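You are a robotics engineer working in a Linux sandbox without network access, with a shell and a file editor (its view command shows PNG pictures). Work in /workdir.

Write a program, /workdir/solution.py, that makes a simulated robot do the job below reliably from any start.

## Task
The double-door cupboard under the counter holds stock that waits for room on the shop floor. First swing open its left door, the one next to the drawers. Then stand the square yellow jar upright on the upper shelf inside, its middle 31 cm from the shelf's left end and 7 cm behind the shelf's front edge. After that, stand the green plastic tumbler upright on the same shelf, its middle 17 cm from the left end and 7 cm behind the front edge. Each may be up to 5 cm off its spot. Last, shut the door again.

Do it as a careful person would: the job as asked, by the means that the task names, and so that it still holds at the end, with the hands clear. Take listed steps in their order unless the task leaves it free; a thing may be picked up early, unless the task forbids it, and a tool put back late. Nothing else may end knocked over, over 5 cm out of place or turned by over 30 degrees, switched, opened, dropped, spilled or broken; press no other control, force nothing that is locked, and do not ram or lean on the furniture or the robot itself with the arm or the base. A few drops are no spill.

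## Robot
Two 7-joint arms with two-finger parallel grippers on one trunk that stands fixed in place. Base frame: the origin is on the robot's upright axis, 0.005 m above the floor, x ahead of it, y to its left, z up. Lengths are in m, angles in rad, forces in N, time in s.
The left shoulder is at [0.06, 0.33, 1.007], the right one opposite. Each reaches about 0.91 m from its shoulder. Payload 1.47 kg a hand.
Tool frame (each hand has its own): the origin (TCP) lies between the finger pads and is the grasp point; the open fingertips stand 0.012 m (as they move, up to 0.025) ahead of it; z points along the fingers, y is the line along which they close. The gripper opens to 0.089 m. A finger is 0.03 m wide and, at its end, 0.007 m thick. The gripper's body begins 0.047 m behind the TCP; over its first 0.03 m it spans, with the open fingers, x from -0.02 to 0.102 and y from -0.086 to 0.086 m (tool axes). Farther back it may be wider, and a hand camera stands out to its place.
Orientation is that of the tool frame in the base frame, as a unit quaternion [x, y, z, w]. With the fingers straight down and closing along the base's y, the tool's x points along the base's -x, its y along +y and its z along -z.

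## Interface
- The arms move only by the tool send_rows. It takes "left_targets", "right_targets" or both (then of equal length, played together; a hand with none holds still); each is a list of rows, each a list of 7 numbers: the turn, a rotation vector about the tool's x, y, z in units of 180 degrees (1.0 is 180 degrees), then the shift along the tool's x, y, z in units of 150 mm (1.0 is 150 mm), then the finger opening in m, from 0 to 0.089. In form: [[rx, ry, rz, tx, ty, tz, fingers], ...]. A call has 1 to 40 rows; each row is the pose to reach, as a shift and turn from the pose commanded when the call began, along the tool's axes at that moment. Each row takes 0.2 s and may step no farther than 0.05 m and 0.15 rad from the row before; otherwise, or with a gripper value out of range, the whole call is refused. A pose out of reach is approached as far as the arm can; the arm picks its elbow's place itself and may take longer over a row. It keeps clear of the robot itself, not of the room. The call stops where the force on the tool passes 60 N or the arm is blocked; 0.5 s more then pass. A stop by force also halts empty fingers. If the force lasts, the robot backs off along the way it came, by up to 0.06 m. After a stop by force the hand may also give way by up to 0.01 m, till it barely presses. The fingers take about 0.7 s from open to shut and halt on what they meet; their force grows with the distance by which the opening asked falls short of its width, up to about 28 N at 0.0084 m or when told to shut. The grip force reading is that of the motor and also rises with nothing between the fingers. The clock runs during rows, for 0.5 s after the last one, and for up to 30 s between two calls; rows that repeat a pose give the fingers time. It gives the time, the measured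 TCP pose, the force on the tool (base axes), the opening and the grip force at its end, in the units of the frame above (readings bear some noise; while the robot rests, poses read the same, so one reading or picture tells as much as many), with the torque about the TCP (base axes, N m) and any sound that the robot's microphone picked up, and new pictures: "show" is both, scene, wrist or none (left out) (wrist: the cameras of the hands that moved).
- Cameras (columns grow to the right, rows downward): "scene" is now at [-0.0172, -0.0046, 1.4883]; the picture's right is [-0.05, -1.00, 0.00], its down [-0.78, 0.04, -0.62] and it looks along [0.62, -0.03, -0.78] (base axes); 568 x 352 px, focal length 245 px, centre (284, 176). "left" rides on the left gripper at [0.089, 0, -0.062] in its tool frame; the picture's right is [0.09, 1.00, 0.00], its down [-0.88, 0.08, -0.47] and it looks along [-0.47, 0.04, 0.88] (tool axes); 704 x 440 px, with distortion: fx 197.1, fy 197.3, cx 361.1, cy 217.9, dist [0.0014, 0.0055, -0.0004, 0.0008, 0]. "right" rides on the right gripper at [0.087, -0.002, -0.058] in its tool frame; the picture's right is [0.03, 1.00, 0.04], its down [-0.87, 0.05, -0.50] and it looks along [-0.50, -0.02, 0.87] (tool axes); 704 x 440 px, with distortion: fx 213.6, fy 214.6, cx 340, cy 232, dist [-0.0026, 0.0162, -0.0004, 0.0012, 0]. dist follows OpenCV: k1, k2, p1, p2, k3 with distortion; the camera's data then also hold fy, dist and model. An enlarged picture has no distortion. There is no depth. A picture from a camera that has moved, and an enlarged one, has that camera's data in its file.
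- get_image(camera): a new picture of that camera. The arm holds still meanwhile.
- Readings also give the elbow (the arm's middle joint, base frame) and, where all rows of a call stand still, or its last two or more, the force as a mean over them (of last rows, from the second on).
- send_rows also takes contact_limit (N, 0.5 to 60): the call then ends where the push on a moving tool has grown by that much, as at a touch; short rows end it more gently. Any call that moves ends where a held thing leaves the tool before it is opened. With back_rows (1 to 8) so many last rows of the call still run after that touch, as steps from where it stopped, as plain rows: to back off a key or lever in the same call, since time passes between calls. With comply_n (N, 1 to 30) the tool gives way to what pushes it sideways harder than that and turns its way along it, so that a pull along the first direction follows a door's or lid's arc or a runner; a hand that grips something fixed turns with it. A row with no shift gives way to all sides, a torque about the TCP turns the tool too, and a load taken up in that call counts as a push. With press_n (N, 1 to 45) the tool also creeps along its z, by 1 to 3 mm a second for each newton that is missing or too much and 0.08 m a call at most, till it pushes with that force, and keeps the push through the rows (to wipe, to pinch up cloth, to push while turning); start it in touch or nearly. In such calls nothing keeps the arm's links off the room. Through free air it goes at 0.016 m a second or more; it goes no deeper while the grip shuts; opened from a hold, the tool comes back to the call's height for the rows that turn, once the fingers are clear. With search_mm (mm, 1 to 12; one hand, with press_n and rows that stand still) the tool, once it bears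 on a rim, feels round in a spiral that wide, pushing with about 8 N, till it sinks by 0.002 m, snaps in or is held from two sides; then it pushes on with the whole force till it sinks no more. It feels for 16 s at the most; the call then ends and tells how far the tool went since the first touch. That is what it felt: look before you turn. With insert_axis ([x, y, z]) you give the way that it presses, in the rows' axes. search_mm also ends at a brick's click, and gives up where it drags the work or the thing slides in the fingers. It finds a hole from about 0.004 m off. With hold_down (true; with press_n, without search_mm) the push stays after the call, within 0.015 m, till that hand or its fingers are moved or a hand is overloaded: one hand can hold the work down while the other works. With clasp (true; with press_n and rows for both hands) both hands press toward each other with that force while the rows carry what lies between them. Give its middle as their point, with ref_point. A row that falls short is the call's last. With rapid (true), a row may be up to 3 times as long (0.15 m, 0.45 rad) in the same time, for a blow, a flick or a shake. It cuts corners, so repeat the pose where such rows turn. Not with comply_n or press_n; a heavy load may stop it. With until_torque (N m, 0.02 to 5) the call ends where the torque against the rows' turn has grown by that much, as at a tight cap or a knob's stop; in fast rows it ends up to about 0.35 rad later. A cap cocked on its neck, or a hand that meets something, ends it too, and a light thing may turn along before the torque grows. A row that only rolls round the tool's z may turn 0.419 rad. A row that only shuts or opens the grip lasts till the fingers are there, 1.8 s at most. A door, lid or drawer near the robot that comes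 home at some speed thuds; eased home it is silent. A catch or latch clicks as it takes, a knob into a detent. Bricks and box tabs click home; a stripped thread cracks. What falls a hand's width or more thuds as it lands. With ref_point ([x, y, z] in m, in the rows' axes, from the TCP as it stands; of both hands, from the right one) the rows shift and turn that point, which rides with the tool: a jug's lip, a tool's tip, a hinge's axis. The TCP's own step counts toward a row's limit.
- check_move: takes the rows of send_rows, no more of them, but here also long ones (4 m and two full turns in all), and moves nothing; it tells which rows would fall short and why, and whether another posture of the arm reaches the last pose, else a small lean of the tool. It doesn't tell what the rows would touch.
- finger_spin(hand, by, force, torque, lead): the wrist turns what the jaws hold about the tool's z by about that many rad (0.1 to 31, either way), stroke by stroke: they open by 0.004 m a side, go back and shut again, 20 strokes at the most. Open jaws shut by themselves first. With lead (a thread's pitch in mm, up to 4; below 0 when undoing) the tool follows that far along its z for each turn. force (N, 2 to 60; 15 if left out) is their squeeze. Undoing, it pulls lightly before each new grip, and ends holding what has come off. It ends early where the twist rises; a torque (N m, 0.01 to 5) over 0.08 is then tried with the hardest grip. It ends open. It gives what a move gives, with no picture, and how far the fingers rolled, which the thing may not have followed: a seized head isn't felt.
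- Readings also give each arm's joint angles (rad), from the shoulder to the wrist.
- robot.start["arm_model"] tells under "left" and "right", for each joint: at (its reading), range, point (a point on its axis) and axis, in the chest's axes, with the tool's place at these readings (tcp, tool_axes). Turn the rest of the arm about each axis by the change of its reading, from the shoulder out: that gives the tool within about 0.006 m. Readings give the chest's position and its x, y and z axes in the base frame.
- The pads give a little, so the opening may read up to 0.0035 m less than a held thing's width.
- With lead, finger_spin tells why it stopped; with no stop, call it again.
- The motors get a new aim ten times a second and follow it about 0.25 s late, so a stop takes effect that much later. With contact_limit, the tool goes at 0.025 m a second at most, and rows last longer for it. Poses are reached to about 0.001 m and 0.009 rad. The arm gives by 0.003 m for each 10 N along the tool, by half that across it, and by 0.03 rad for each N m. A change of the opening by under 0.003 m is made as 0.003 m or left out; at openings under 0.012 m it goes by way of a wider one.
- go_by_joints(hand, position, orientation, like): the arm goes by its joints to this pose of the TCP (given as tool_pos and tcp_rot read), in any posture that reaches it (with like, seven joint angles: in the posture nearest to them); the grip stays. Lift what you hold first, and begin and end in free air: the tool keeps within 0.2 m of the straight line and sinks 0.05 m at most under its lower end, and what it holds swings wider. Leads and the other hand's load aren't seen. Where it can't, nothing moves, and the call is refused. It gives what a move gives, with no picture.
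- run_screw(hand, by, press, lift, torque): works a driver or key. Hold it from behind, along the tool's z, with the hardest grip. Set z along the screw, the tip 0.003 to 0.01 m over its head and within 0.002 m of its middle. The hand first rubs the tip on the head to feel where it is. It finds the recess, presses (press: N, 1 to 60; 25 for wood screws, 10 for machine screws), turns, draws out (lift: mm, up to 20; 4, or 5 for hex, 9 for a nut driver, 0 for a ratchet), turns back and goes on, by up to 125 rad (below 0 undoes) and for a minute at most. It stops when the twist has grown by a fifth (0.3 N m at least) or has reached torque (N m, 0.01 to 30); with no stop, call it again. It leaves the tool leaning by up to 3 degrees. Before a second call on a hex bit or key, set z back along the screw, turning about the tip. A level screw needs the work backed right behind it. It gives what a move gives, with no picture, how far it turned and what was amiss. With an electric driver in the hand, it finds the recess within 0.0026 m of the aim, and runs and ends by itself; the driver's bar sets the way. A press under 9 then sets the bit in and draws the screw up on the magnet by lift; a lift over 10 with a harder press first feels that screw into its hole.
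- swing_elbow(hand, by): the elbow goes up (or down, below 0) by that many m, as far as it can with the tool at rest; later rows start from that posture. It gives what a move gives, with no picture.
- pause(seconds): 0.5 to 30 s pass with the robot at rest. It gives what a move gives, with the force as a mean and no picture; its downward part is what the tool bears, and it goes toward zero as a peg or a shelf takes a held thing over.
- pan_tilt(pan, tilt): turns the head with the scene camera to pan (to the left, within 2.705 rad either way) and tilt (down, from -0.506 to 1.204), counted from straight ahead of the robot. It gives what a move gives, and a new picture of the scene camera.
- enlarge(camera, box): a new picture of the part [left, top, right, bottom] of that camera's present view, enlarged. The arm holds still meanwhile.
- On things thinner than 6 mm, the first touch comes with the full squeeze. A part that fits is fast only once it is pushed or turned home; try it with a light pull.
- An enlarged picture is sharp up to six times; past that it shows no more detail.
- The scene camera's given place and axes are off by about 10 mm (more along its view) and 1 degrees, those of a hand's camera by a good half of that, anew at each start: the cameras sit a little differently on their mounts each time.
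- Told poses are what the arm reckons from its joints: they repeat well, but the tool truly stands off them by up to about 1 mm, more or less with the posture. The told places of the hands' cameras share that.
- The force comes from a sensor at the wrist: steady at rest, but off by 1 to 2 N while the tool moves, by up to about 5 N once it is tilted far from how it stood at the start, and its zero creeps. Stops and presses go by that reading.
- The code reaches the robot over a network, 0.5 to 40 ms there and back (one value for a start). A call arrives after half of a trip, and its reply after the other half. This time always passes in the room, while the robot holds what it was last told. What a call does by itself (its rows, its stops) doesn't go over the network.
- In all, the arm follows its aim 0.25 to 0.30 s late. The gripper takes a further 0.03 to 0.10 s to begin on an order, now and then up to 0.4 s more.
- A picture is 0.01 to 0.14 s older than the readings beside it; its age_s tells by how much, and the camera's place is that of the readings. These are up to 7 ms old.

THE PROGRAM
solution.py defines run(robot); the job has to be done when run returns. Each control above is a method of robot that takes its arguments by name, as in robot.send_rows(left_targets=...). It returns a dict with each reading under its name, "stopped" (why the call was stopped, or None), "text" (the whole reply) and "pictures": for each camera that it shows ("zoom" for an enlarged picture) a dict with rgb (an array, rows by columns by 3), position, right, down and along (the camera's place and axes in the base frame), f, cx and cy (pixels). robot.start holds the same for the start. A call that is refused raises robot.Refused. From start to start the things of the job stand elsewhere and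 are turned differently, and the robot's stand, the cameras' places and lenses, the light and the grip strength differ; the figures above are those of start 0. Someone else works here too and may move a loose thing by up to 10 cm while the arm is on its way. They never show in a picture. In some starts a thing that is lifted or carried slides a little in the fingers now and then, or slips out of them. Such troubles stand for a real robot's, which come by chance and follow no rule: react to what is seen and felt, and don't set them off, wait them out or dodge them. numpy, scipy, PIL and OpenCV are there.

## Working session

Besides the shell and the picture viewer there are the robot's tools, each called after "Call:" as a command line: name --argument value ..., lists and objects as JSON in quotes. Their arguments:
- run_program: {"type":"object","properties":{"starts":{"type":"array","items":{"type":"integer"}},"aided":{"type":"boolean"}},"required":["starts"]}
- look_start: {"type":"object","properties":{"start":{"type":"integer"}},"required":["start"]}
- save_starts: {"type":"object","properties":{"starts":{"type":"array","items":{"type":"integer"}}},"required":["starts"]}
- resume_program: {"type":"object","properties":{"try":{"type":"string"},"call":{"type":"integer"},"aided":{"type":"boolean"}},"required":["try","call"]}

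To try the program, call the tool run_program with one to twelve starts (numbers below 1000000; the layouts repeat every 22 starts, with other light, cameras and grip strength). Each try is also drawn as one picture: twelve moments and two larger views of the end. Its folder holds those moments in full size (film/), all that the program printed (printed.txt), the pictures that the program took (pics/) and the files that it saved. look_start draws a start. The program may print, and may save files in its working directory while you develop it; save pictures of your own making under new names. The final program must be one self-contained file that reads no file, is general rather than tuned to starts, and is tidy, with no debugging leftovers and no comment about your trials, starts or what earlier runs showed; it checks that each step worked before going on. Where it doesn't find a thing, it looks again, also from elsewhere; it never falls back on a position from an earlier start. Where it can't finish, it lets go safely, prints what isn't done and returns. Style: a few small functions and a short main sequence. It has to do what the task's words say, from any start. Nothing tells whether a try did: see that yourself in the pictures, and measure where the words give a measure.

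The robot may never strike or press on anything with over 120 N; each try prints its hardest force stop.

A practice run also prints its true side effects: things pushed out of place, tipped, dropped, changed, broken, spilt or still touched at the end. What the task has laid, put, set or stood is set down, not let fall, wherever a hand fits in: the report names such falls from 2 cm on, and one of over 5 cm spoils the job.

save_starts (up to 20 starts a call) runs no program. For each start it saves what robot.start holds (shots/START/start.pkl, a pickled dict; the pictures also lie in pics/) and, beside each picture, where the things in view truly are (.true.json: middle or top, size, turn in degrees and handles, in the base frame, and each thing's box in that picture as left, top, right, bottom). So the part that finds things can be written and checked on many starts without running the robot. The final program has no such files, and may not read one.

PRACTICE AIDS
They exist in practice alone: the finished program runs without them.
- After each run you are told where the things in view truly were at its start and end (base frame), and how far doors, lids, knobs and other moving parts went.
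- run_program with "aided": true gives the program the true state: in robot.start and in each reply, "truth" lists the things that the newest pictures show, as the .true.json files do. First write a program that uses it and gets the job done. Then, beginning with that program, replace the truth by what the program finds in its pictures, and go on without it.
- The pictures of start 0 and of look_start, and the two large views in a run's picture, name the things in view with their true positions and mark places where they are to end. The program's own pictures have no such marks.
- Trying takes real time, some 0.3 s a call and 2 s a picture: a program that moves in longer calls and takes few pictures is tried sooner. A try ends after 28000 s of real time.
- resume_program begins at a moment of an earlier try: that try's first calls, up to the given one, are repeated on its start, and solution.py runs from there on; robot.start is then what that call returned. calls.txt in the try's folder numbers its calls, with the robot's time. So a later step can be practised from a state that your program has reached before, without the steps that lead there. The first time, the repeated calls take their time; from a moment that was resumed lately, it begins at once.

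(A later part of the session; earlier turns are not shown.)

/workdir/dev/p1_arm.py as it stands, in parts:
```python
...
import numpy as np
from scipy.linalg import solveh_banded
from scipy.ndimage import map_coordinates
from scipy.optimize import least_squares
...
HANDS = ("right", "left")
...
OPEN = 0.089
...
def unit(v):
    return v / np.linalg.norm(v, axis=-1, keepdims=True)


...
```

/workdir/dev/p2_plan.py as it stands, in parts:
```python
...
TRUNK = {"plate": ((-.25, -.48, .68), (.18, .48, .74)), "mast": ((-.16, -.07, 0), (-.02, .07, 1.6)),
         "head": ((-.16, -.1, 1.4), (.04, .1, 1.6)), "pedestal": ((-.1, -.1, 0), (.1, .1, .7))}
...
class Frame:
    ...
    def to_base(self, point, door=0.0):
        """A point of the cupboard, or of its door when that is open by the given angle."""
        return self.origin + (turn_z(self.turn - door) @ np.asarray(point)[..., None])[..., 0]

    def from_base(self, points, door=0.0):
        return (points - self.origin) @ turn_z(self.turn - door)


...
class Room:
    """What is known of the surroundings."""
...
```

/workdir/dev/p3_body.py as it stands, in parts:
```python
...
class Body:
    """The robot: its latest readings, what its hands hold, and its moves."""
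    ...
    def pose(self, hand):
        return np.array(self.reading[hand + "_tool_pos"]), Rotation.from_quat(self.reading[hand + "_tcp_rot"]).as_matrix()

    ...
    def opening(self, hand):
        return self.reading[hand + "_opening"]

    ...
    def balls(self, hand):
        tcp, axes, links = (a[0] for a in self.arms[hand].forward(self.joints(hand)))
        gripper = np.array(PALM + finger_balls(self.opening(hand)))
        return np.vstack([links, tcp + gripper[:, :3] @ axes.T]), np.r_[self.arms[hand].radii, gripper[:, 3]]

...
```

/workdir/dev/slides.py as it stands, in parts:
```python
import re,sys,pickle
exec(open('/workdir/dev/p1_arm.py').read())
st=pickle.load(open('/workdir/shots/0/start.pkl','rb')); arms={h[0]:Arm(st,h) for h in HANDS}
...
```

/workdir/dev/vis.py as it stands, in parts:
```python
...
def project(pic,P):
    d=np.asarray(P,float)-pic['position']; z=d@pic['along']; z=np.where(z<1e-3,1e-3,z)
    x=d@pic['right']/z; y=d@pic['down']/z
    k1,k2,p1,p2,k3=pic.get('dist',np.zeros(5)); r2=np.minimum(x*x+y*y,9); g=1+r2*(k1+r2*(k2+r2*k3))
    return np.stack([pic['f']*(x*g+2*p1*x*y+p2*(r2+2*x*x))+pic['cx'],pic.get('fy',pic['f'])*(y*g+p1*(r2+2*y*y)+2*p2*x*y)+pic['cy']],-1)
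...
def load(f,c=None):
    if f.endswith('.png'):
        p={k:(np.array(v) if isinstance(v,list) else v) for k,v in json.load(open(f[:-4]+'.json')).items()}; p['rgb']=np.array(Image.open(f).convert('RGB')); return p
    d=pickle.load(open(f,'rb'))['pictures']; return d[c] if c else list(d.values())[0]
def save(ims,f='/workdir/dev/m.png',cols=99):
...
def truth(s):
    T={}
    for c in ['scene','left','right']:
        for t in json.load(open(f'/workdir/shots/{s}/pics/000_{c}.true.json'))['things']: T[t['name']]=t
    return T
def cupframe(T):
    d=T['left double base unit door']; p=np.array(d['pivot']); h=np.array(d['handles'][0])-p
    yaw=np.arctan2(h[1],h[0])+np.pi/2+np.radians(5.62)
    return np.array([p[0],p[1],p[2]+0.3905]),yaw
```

Call:
run_program --starts '[20,26,12,18]' --aided true

```text
start 20: the program ran to its end; ended at 58 s after 44 calls; force stops 0; side effects: none; picture: runs/010_start20/film.png
truly, at the start (base frame, m): left double base unit door middle [0.618, 0.377, 0.511], turned to 0.0 degrees (shut 0.0, open 108.0); square jar middle [0.813, 0.112, 0.958], turned -124.0 degrees; plastic tumbler middle [0.915, 0.259, 0.957], turned -99.0 degrees
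truly, at the end (base frame, m): left double base unit door middle [0.618, 0.377, 0.511], turned to 0.0 degrees (shut 0.0, open 108.0); square jar middle [0.813, 0.112, 0.958], turned -124.0 degrees; plastic tumbler middle [0.915, 0.259, 0.957], turned -99.0 degrees
truly, parts that move: left double base unit door turns from 0 (shut) to 108 (open) degrees: 0 at the start, 0 to 0 on the way, 0 at the end; shop scale tare button slides from 0 (shut) to 2 (open) mm: -0 at the start, -0 to -0 on the way, -0 at the end
1 size 0.087 opening 0.0864 depth 0.0311 False [ 0.1 -0.8  0.3]
  moved [0. 0. 0.] 0.0
2 size 0.087 opening 0.0864 depth 0.0304 False [-0.1 -0.2 -0.1]
  moved [0. 0. 0.] 0.0

start 26: the program ran to its end; ended at 38 s after 29 calls; force stops 0; side effects: none; picture: runs/010_start26/film.png
truly, at the start (base frame, m): left double base unit door middle [0.617, -0.414, 0.517], turned to 0.0 degrees (shut 0.0, open 108.0); square jar middle [0.457, -0.806, 0.969], turned -152.0 degrees; plastic tumbler middle [0.644, -0.548, 0.963], turned -31.0 degrees
truly, at the end (base frame, m): left double base unit door middle [0.617, -0.414, 0.517], turned to 0.0 degrees (shut 0.0, open 108.0); square jar middle [0.458, -0.805, 0.969], turned -152.0 degrees; plastic tumbler middle [0.644, -0.548, 0.963], turned -31.0 degrees
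truly, parts that move: left double base unit door turns from 0 (shut) to 108 (open) degrees: 0 at the start, 0 to 0 on the way, 0 at the end; shop scale tare button slides from 0 (shut) to 2 (open) mm: -0 at the start, -0 to -0 on the way, -0 at the end
1 size 0.086 opening 0.0856 depth 0.0308 False [0.  0.5 0.9]
  moved [0.001 0.001 0.   ] 0.0

start 12: the program ran to its end; ended at 34 s after 26 calls; force stops 0; side effects: none; picture: runs/010_start12/film.png
truly, at the start (base frame, m): left double base unit door middle [0.54, -0.459, 0.519], turned to 0.0 degrees (shut 0.0, open 108.0); square jar middle [0.507, -0.808, 0.965], turned 130.0 degrees; plastic tumbler middle [0.663, -0.679, 0.96], turned 22.0 degrees
truly, at the end (base frame, m): left double base unit door middle [0.54, -0.459, 0.519], turned to 0.0 degrees (shut 0.0, open 108.0); square jar middle [0.534, -0.869, 0.965], turned 127.0 degrees; plastic tumbler middle [0.663, -0.679, 0.96], turned 22.0 degrees
truly, parts that move: left double base unit door turns from 0 (shut) to 108 (open) degrees: 0 at the start, 0 to 0 on the way, 0 at the end; shop scale tare button slides from 0 (shut) to 2 (open) mm: -0 at the start, -0 to -0 on the way, -0 at the end
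2 size 0.084 opening 0.0 depth 0.0308 False [-0.2  0.4 -0.2]
  moved [ 0.027 -0.061  0.   ] -2.9999999999999916

start 18: the program ran to its end; ended at 35 s after 26 calls; force stops 0; side effects: none; picture: runs/010_start18/film.png
truly, at the start (base frame, m): left double base unit door middle [0.58, 0.161, 0.513], turned to 0.0 degrees (shut 0.0, open 108.0); square jar middle [0.714, -0.235, 0.963], turned 165.0 degrees; plastic tumbler middle [0.785, 0.022, 0.961], turned 86.0 degrees
truly, at the end (base frame, m): left double base unit door middle [0.58, 0.161, 0.513], turned to 0.0 degrees (shut 0.0, open 108.0); square jar middle [0.714, -0.236, 0.963], turned 164.0 degrees; plastic tumbler middle [0.785, 0.022, 0.961], turned 86.0 degrees
truly, parts that move: left double base unit door turns from 0 (shut) to 108 (open) degrees: 0 at the start, 0 to 0 on the way, 0 at the end; shop scale tare button slides from 0 (shut) to 2 (open) mm: -0 at the start, -0 to -0 on the way, -0 at the end
2 size 0.082 opening 0.0815 depth 0.0301 False [-0.1 -0.2  0.2]
  moved [ 0.    -0.001  0.   ] -0.9999999999999887
```

```bash
cd /workdir/runs; grep -E "^(9|1[0-8]) " 010_start12/log.txt | sed 's/ q \[[^]]*\]//; s/{.*}//; s/ p \[.*//' | cut -c1-150; cd ../dev; python3 -c "
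from vis import *
import glob
F=sorted(glob.glob('../runs/010_start20/v*_[lr]*.pkl')); G=sorted(glob.glob('../runs/010_start26/v*_right.pkl'));S=sorted(glob.glob('../runs/010_start26/v*_scene.pkl'))[-3:];H=sorted(glob.glob('../runs/009_start5/v*_right.pkl'))
save([cv2.resize(load(f)['rgb'],(480,300),interpolation=cv2.INTER_AREA) for f in F[2:5]+G[1:4]+S+[H[-6],H[-3],H[-1]]],cols=3)"
```

```text
9 10.2 travel/go r [0.4561, -0.6334, 1.1044] F [-0.3, 0.5, 0.0] o 0.0889 0.1  dq 0.01   door 0.0 s [0.507, -0.808, 0.965] t0
10 11.3 travel/go r [0.4394, -0.7281, 1.0743] F [-0.5, 0.1, -0.4] o 0.0889 0.0  dq 0.03   door 0.0 s [0.507, -0.808, 0.965] t0
11 find_thing/snap get_image  door 0.0 s [0.507, -0.808, 0.965] t0
12 13.1 trace/glide r [0.5032, -0.8029, 1.0301] F [0.1, 0.4, 0.0] o 0.0889 0.1    door 0.0 s [0.532, -0.869, 0.965] t0
13 snap get_image  door 0.0 s [0.532, -0.869, 0.965] t0
14 15.9 shift/glide r [0.5026, -0.8023, 0.9907] F [-0.2, 0.4, -0.2] o 0.0889 0.1    door 0.0 s [0.532, -0.869, 0.965] t0
15 snap get_image  door 0.0 s [0.532, -0.869, 0.965] t0
16 17.6 set_fingers r [0.5024, -0.8025, 0.9902] F [-0.2, 0.3, 0.4] o 0.0 22.3    door 0.0 s [0.534, -0.869, 0.965] t0
17 snap get_image  door 0.0 s [0.534, -0.869, 0.965] t0
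18 19.2 set_fingers r [0.5024, -0.8026, 0.9903] F [-0.3, 0.1, 0.2] o 0.0886 0.0    door 0.0 s [0.534, -0.869, 0.965] t0
```

View /workdir/dev/m.png

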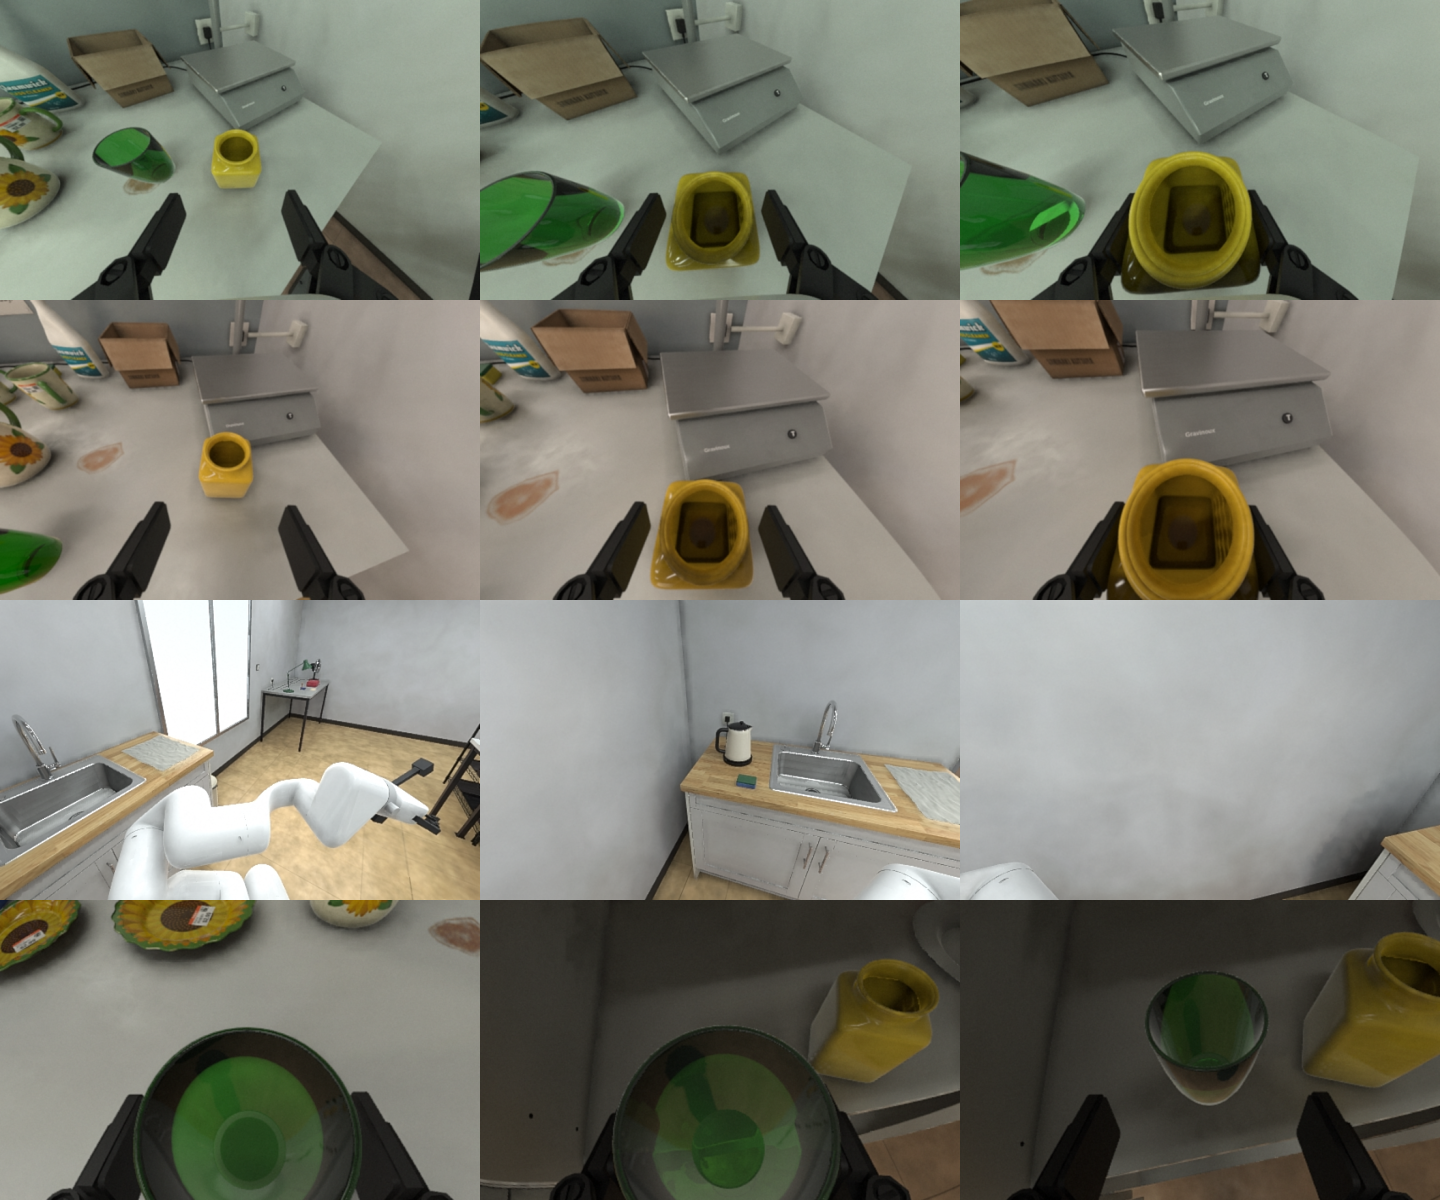

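```bash
cd /workdir/dev; cat > p4_eyes.py <<'E'


# ---------------------------------------------------------------- seeing

CAMERAS = ("scene", "right", "left")
MOUNT_SPREAD = np.repeat([[.012, .02], [.007, .01], [.007, .01]], 3, axis=1)
COUNTER_HEIGHT, COUNTER_EDGE, DOOR_TOP, DOOR_BOTTOM = .9, -.025, -.03, -.75
# Straight edges of the shut cupboard: (kind, one end, other end).
CUPBOARD_EDGES = [
    ("step", (-.55, COUNTER_EDGE, 0), (.88, COUNTER_EDGE, 0)),
    ("step", (.02, 0, DOOR_BOTTOM), (.88, 0, DOOR_BOTTOM)),
    ("step", (.897, 0, -.1), (.897, 0, -.72)),
    ("step", (.92, 0, 0), (.92, .2, 0)),
    ("crack", (-.002, 0, -.08), (-.002, 0, -.72)),
    ("crack", (.448, 0, -.08), (.448, 0, -.72)),
]
PAD_HALF_WIDTH, PAD_TIP = .015, .012


def grid(*ranges):
    return np.stack(np.meshgrid(*ranges, indexing="ij"), -1)


def pieces(a, b, count):
    """A line cut into short pieces: their beginnings and their ends."""
    points = np.linspace(a, b, count + 1)
    return np.array([points[:-1], points[1:]])


class View:
    """One picture, its camera, and the part of it that the robot's own arms cover."""

    def __init__(self, camera, picture, body, mounts):
        self.camera, self.mounts, self.index = camera, mounts, CAMERAS.index(camera)
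        self.position = np.array(picture["position"])
        self.axes = np.array([picture[key] for key in ("right", "down", "along")])
        self.focus = np.array([picture["f"], picture.get("fy", picture["f"])])
        self.centre = np.array([picture["cx"], picture["cy"]]) - .5
        self.lens = np.array(picture.get("dist", np.zeros(5)), float)
        self.rgb = cv2.GaussianBlur(np.float32(picture["rgb"]), (0, 0), .7)
        self.shade = np.log(self.rgb + 12)
        if camera in HANDS:
            self.tool, self.opening = body.pose(camera), body.opening(camera)
        self.free = self.uncovered(body)

    def project(self, points, mounts=None):
        mount = (self.mounts if mounts is None else mounts)[self.index]
        local = ((points - self.position) @ self.axes.T - mount[:3]) @ cv2.Rodrigues(mount[3:])[0]
        x, y = (np.clip(local[..., k] / np.maximum(local[..., 2], 1e-4), -9, 9) for k in (0, 1))
        k1, k2, p1, p2, k3 = self.lens
        r2 = np.minimum(x * x + y * y, 1.2 * ((self.centre / self.focus) ** 2).sum())
        gain = 1 + r2 * (k1 + r2 * (k2 + r2 * k3)) + 2 * (p1 * y + p2 * x)
        return np.stack([x * gain + p2 * r2, y * gain + p1 * r2], -1) * self.focus + self.centre

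    def uncovered(self, body):
        shapes = [grid(*np.linspace(*TRUNK["plate"], 8).T)] if self.camera == "scene" else []
        ball = unit(grid(*[[-1, -.4, .4, 1]] * 3))
        for hand in HANDS:
            if hand != self.camera:
                shapes += [centre + (radius + .012) * ball for centre, radius in zip(*body.balls(hand))]
                continue
            (tcp, axes), half = self.tool, self.opening / 2
            finger = grid([-.016, .016], [half - .001, half + .012], [-.035, .026 - .013 * (self.opening / OPEN) ** 2])
            linkage = grid([-.02, .02], [half - .005, .09], [-.07, -.032])
            shapes += [tcp + part * [1, side, 1] @ axes.T for part in (finger, linkage) for side in (1, -1)]
        free = np.ones(self.rgb.shape[:2], np.float32)
        for shape in shapes:
            ahead = shape[(shape - self.position) @ self.axes[2] > .01]
            if len(ahead) > 2:
                cv2.fillConvexPoly(free, cv2.convexHull(np.int32(self.project(ahead).round())), 0)
        return free


def sample(image, pixels):
    """An image's values at any array of pixels; zero outside it."""
    if image.ndim == 3:
        return np.stack([sample(image[..., k], pixels) for k in range(image.shape[2])], -1)
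    return map_coordinates(image, [pixels[..., 1], pixels[..., 0]], order=1)


def match_edge(view, kind, ends, reach):
    """Search across short pieces of an expected edge; returns where it is, its normals, and how sure that is."""
    middle, along = ends.mean(0), unit(ends[1] - ends[0] + 1e-9)
    normal = along[:, ::-1] * [1, -1]
    offsets = np.arange(-reach - 2, reach + 2.01, .25)
    pixels = middle[:, None] + offsets[:, None] * normal[:, None]
    profile = np.mean([sample(view.shade, pixels + k * along[:, None]) for k in (-3, -1.5, 0, 1.5, 3)], 0)
    step = profile[:, 12:-4] - profile[:, 4:-12]
    response = {
        "step": lambda: np.linalg.norm(step, axis=-1),
        "crack": lambda: (np.minimum(profile[:, 16:], profile[:, :-16]) - profile[:, 8:-8]).sum(-1),
        "finger": lambda: (np.exp(profile[:, 12:-4]) - np.exp(profile[:, 4:-12])).mean(-1) / 100,
        "jar": lambda: step @ [-.5, -.5, 1],
        "tumbler": lambda: step @ [.6, -.2, .6],
    }[kind]()
    best = (response * np.exp(-.5 * (offsets[8:-8] / reach) ** 2)).argmax(1)
    sure = np.clip(response[np.arange(len(best)), best] / .1 - .3, 0, 1)
    free = np.ones_like(view.free) if kind == "finger" else view.free
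    return middle + offsets[8 + best, None] * normal, normal, sure * (sample(free, pixels).min(1) > .5)


def fit_edges(edges, guess, expected, spread, reaches):
    """Adjust parameters until the edges that they draw lie on edges in the pictures.

    edges(parameters) lists (view, kind, draw), where draw(parameters) gives the pixels of an edge's pieces.
    Returns the parameters and, for each edge, how many of its pieces were matched.
    """
    def misses(values):
        return [((draw(values).mean(0) - found) * normal).sum(1) for draw, found, normal, _ in matches]

    def errors(values):
        tamed = [match[3] * miss / (1 + (miss / (.2 * reach)) ** 2) ** .35 for match, miss in zip(matches, misses(values))]
        return np.concatenate(tamed + [2 * (values - expected) / spread])

    for reach in reaches:
        matches = [(draw, *match_edge(view, kind, draw(guess), reach)) for view, kind, draw in edges(guess)]
        guess = least_squares(errors, guess, x_scale=spread, max_nfev=12).x
    return guess, [match[3] @ (np.abs(miss) < 1.5) for match, miss in zip(matches, misses(guess))]


def finger_edges(view):
    """The lower edges and the tips of a hand's own pads, drawn for any mount of its camera."""
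    (tcp, axes), edges = view.tool, []
    for side in (1, -1):
        y = side * view.opening / 2
        ends = np.hstack([pieces((-PAD_HALF_WIDTH, y, -.025), (-PAD_HALF_WIDTH, y, PAD_TIP - .003), 12),
                          pieces((.003 - PAD_HALF_WIDTH, y, PAD_TIP), (PAD_HALF_WIDTH - .003, y, PAD_TIP), 12)])
        edges.append(tcp + ends[::side] @ axes.T)
    return view, "finger", lambda values: view.project(np.hstack(edges), values[-18:].reshape(3, 6))


def cupboard_edges(view):
    def drawer(ends):
        return lambda values: view.project(Frame(values[:3], values[3]).to_base(ends), values[4:].reshape(3, 6))
    return [(view, kind, drawer(pieces(a, b, int(np.linalg.norm(np.subtract(a, b)) / .03))))
            for kind, a, b in CUPBOARD_EDGES]
E
cat > lib.py <<'E'
import os,sys,glob,pickle,time,json
os.environ['OMP_NUM_THREADS']=os.environ['OPENBLAS_NUM_THREADS']='1'
from vis import truth,cupframe,save
for _f in ('p1_arm','p2_plan','p3_body','p4_eyes','p5_job'): exec(compile(open(f'/workdir/dev/{_f}.py').read(),f'/workdir/dev/{_f}.py','exec'))
np.set_printoptions(precision=3,suppress=True,linewidth=200)
ST=pickle.load(open('/workdir/shots/0/start.pkl','rb'))
class _R: start=ST
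BODY=Body(_R,Room())
def mkview(f,mounts,cam=None):
    d=pickle.load(open(f,'rb')); BODY.reading=d; cam=cam or list(d['pictures'])[0]
    v=View(cam,d['pictures'][cam],BODY,mounts); v.d=d; v.f=f; return v
def trueframe(s):
    o,y=cupframe(truth(s%22)); return Frame(o,y-np.pi/2)
def startof(run): return int(run.rstrip('/').split('start')[-1])
def files(run): return sorted(glob.glob(run+'/v*.pkl'))
def drawedges(v,E,vals,sc=1,gain=1):
    im=cv2.resize(np.uint8(np.clip(v.rgb*gain,0,255)),None,fx=sc,fy=sc)
    cv2.drawContours(im,cv2.findContours(np.uint8(cv2.resize(v.free,None,fx=sc,fy=sc)<.5),cv2.RETR_LIST,1)[0],-1,(0,0,255))
    for w,k,draw in E:
        if w is v:
            for p in (draw(vals).mean(0)+.5)*sc-.5: cv2.circle(im,tuple(np.int32(p.round()).tolist()),1,(255,0,0),-1)
    return im
E
cat > t_geo.py <<'E'
from lib import *
# regress edge positions against the true cupboard pose
res=[];fres=[];M=[];ims=[]
for run in sorted(glob.glob('../runs/009_*')+glob.glob('../runs/010_*')):
    C=trueframe(startof(run)); mounts=np.zeros((3,6)); F=files(run)
    V=[mkview(f,mounts) for f in F[:3]+F[5:6]]
    FE=[finger_edges(v) for v in V[1:3]]
    m,_=fit_edges(lambda p:FE,mounts.ravel(),0,MOUNT_SPREAD.ravel(),(40,20,8,3)); mounts[:]=m.reshape(3,6)
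    V=[mkview(f,mounts) for f in F[:3]+F[5:6]]; FE=[finger_edges(v) for v in V[1:3]]
    E=sum((cupboard_edges(v) for v in V),[])+FE
    x0=np.r_[C.origin,C.turn,np.zeros(18)]
    x,n=fit_edges(lambda p:E,np.r_[x0[:4],m],x0,np.r_[[.0005]*3,.001,MOUNT_SPREAD.ravel()],(12,8,4,3))
    M.append(x[4:]); r=[]
    for v in V:
        rr=[]
        for (kind,a,b),d in zip(CUPBOARD_EDGES,([0,1,0],[0,0,1],[1,0,0],[1,0,0],[1,0,0],[1,0,0])):
            P=pieces(a,b,25); pr=lambda P:v.project(C.to_base(P),x[4:].reshape(3,6))
            f,nm,s=match_edge(v,kind,pr(P),6); e=((f-pr(P).mean(0))*nm).sum(1)/(((pr(P+np.array(d)*.001)-pr(P)).mean(0)*nm).sum(1)+1e-9)
            rr.append(np.median(e[s>.3]) if (s>.3).sum()>4 else np.nan)
        r.append(rr)
    res.append(r)
    if len(ims)<8 and startof(run) in (1,6): ims+=[drawedges(v,E,x,.7) for v in V]
res=np.array(res);M=np.array(M)
print('median',np.nanmedian(res,0),'sd',np.nanstd(res,0),'n',np.isfinite(res).sum(0),sep='\n'); print(M.mean(0).reshape(3,6)*1000,M.std(0).reshape(3,6)*1000,sep='\n')
save(ims,cols=4)
E
time python3 t_geo.py 2>&1 | grep -v Warn
```

```text
median
[[  0.      0.      0.    -10.549   0.      0.   ]
 [  2.505   0.      0.    -11.894   0.      0.285]
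 [  1.15   -6.154   0.    -19.892  -1.094   1.045]
 [  5.251   0.     -1.909 -11.267   0.      0.   ]]
sd
[[ 0.81   8.983  2.473  4.648  0.728  1.014]
 [ 2.076  5.656  2.806  1.769 19.048  1.251]
 [ 1.366 11.318  1.094  5.785  0.799  3.2  ]
 [ 0.     3.545  1.985  2.466  1.168  0.723]]
n
[[14 14 12  5 14 14]
 [14 12  6  6 12 12]
 [14 13  6  3 14 14]
 [ 1 10 10  3  5 10]]
[[-2.292  3.734  5.577  4.684 -2.37   0.626]
 [-1.11   1.385  4.193 -2.564 -1.349  1.083]
 [ 1.346 -2.368  0.963  0.398  1.154  1.539]]
[[ 3.821  4.046  5.319  6.813  8.787 10.434]
 [ 4.019  3.905  6.513  5.829  7.908  4.646]
 [ 3.526  3.059  4.869  3.594  4.907  4.318]]
real	0m22.178s
user	0m22.002s
sys	0m0.128s
```

View /workdir/dev/m.png

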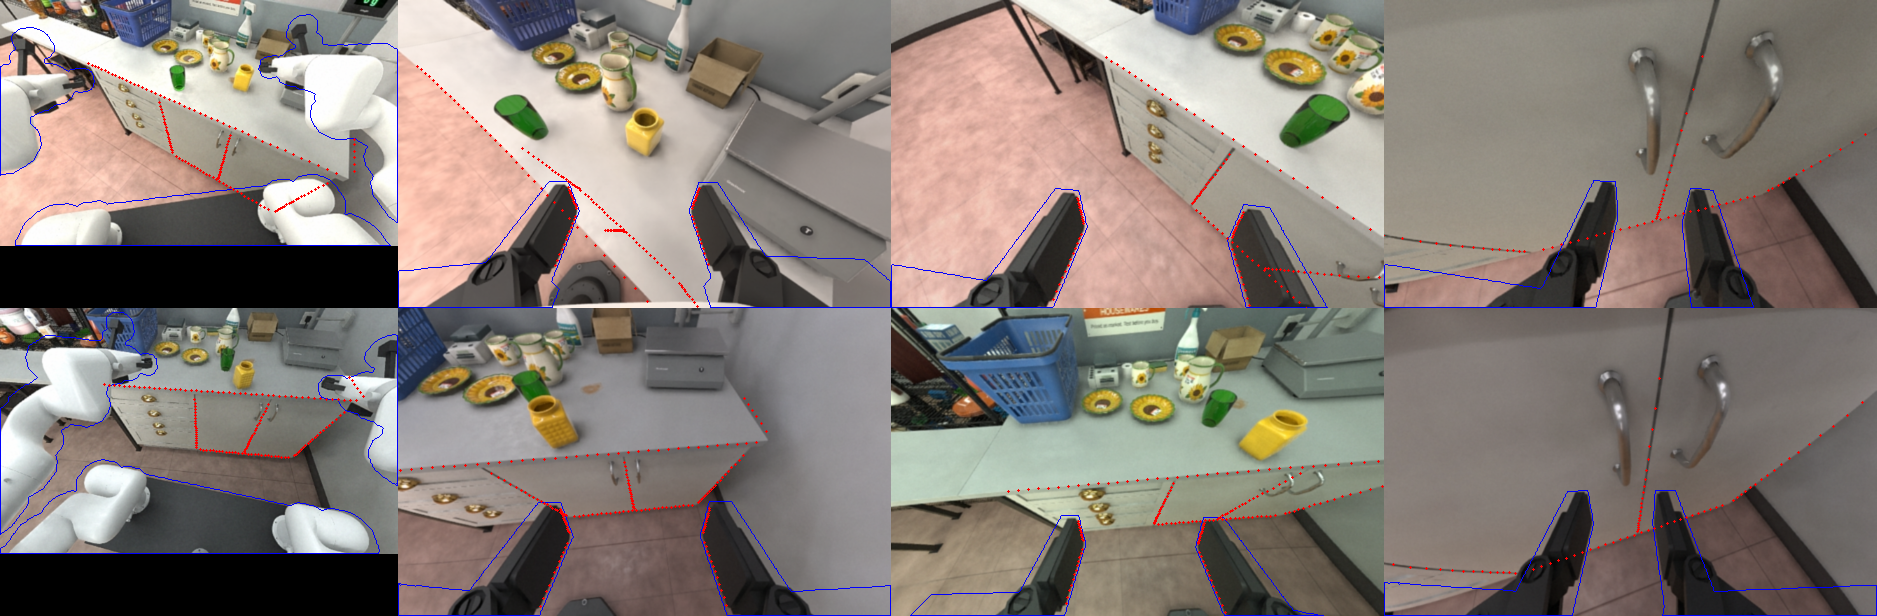

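```bash
cd /workdir/dev; python3 - <<'E'
s=open('p4_eyes.py').read()
s=s.replace("""    best = (response * np.exp(-.5 * (offsets[8:-8] / reach) ** 2)).argmax(1)
""","""    peaks = response * (response >= maximum_filter1d(response, 5))
    best = (peaks * np.exp(-.5 * (offsets[8:-8] / reach) ** 2)).argmax(1)
""").replace("""            for kind, a, b in CUPBOARD_EDGES]""","""            for kind, a, b in CUPBOARD_EDGES if a[2] == 0 or cupboard.from_base(view.position)[1] < -.1]""").replace("def cupboard_edges(view)","def cupboard_edges(view, cupboard)").replace("(.92, 0, 0), (.92, .2, 0)","(.908, 0, 0), (.908, .2, 0)")
open('p4_eyes.py','w').write(s)
s=open('p1_arm.py').read().replace("from scipy.linalg import solveh_banded\n","").replace("import map_coordinates","import map_coordinates, maximum_filter1d")
open('p1_arm.py','w').write(s)
E
cat > t_geo.py <<'E'
from lib import *
names='edge bottom right cright c0 c1 crackdepth padw tip pady'.split()
g=np.array([-.025,-.75,.897,.908,-.002,.448,0,.015,.012,0])
def setg(g):
    global CUPBOARD_EDGES,PAD_HALF_WIDTH,PAD_TIP
    CUPBOARD_EDGES[:]=[("step",(-.55,g[0],0),(.88,g[0],0)),("step",(.02,0,g[1]),(.88,0,g[1])),("step",(g[2],0,-.1),(g[2],0,-.72)),("step",(g[3],0,0),(g[3],.2,0)),("crack",(g[4],g[6],-.08),(g[4],g[6],-.72)),("crack",(g[5],g[6],-.08),(g[5],g[6],-.72))]
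    import lib; lib.PAD_HALF_WIDTH=g[7]; lib.PAD_TIP=g[8]
D=[]
for run in sorted(glob.glob('../runs/009_*')+glob.glob('../runs/010_*')+glob.glob('../runs/008_*')):
    C=trueframe(startof(run)); mounts=np.zeros((3,6)); F=files(run)
    V=[mkview(f,mounts) for f in F[:3]]; FE=[finger_edges(v) for v in V[1:3]]
    m,_=fit_edges(lambda p:FE,mounts.ravel(),0,MOUNT_SPREAD.ravel(),(40,20,8,3)); mounts[:]=m.reshape(3,6)
    V=[mkview(f,mounts) for f in F[:3]+F[5:6]]+[mkview(f'../shots/{startof(run)}/start.pkl',mounts,c) for c in HANDS]
    for v in V[1:]: v.o0=v.opening
    D.append([C,V,np.r_[C.origin,C.turn,m]])
def mk(C,V,g):
    setg(g)
    for v in V[1:]: v.opening=v.o0+2*g[9]
    return sum((cupboard_edges(v,C) for v in V),[])+[finger_edges(v) for v in V[1:3]+V[4:]]
for it in range(2):
    H=np.eye(10)/.02**2;G=np.zeros(10);M=[]
    for d in D:
        C,V,x=d; E=mk(C,V,g); x0=np.r_[C.origin,C.turn,np.zeros(18)]; sp=np.r_[[.0005]*3,.001,MOUNT_SPREAD.ravel()]
        x,n=fit_edges(lambda p:E,x,x0,sp,(10,5,3) if it==0 else (4,3)); d[2]=x; M.append(x[4:])
        mt=[match_edge(v,k,dr(x),3) for v,k,dr in E]
        def err(y):
            return np.concatenate([s*(e:=((dr(y[10:]).mean(0)-f)*nm).sum(1))/(1+(e/.6)**2)**.35 for (_,_,dr),(f,nm,s) in zip(mk(C,V,y[:10]),mt)]+[2*(y[10:]-x0)/sp])
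        y=np.r_[g,x]; e=err(y); J=np.array([(err(y+1e-6*u)-e)/1e-6 for u in np.eye(len(y))]).T
        A=J.T@J; b=J.T@e; K=A[:10,10:]@np.linalg.inv(A[10:,10:]); H+=A[:10,:10]-K@A[10:,:10]; G+=b[:10]-K@b[10:]
    g=g-np.linalg.solve(H,G); print(dict(zip(names,np.round(g*1000,1).tolist())),np.sqrt(np.diag(np.linalg.inv(H)))*1000)
    M=np.array(M); print(M.mean(0).reshape(3,6)*1000)
print(M.std(0).reshape(3,6)*1000)
E
time python3 t_geo.py 2>&1 | grep -v Warn
```

```text
{'edge': -22.3, 'bottom': -750.9, 'right': 897.1, 'cright': 908.7, 'c0': -4.5, 'c1': 448.1, 'crackdepth': 0.2, 'padw': 13.5, 'tip': 10.3, 'pady': -0.1} [0.179 0.63  0.368 0.42  0.252 0.14  0.191 1.814 1.212 0.774]
[[-1.827  4.02   6.352  5.183 -2.432  1.637]
 [-0.809  1.555  3.68   1.094 -0.206  1.409]
 [ 1.36  -2.905  1.411  0.618 -0.795  3.053]]
{'edge': -21.0, 'bottom': -751.1, 'right': 897.5, 'cright': 909.6, 'c0': -4.3, 'c1': 448.2, 'crackdepth': -0.2, 'padw': 15.1, 'tip': 10.8, 'pady': 0.8} [0.134 0.608 0.356 0.376 0.184 0.135 0.175 1.619 1.086 0.694]
[[-1.204  1.892  2.877  4.098 -3.758  1.641]
 [-0.892  1.282  1.932  0.893  0.028  0.764]
 [ 1.276 -3.267 -0.481  0.365 -0.747  1.954]]
[[4.219 3.953 7.196 6.778 8.371 9.962]
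 [3.86  3.811 6.122 5.482 6.533 6.295]
 [3.349 3.461 5.535 5.02  5.798 4.721]]
real	0m49.399s
user	0m48.721s
sys	0m0.656s
```

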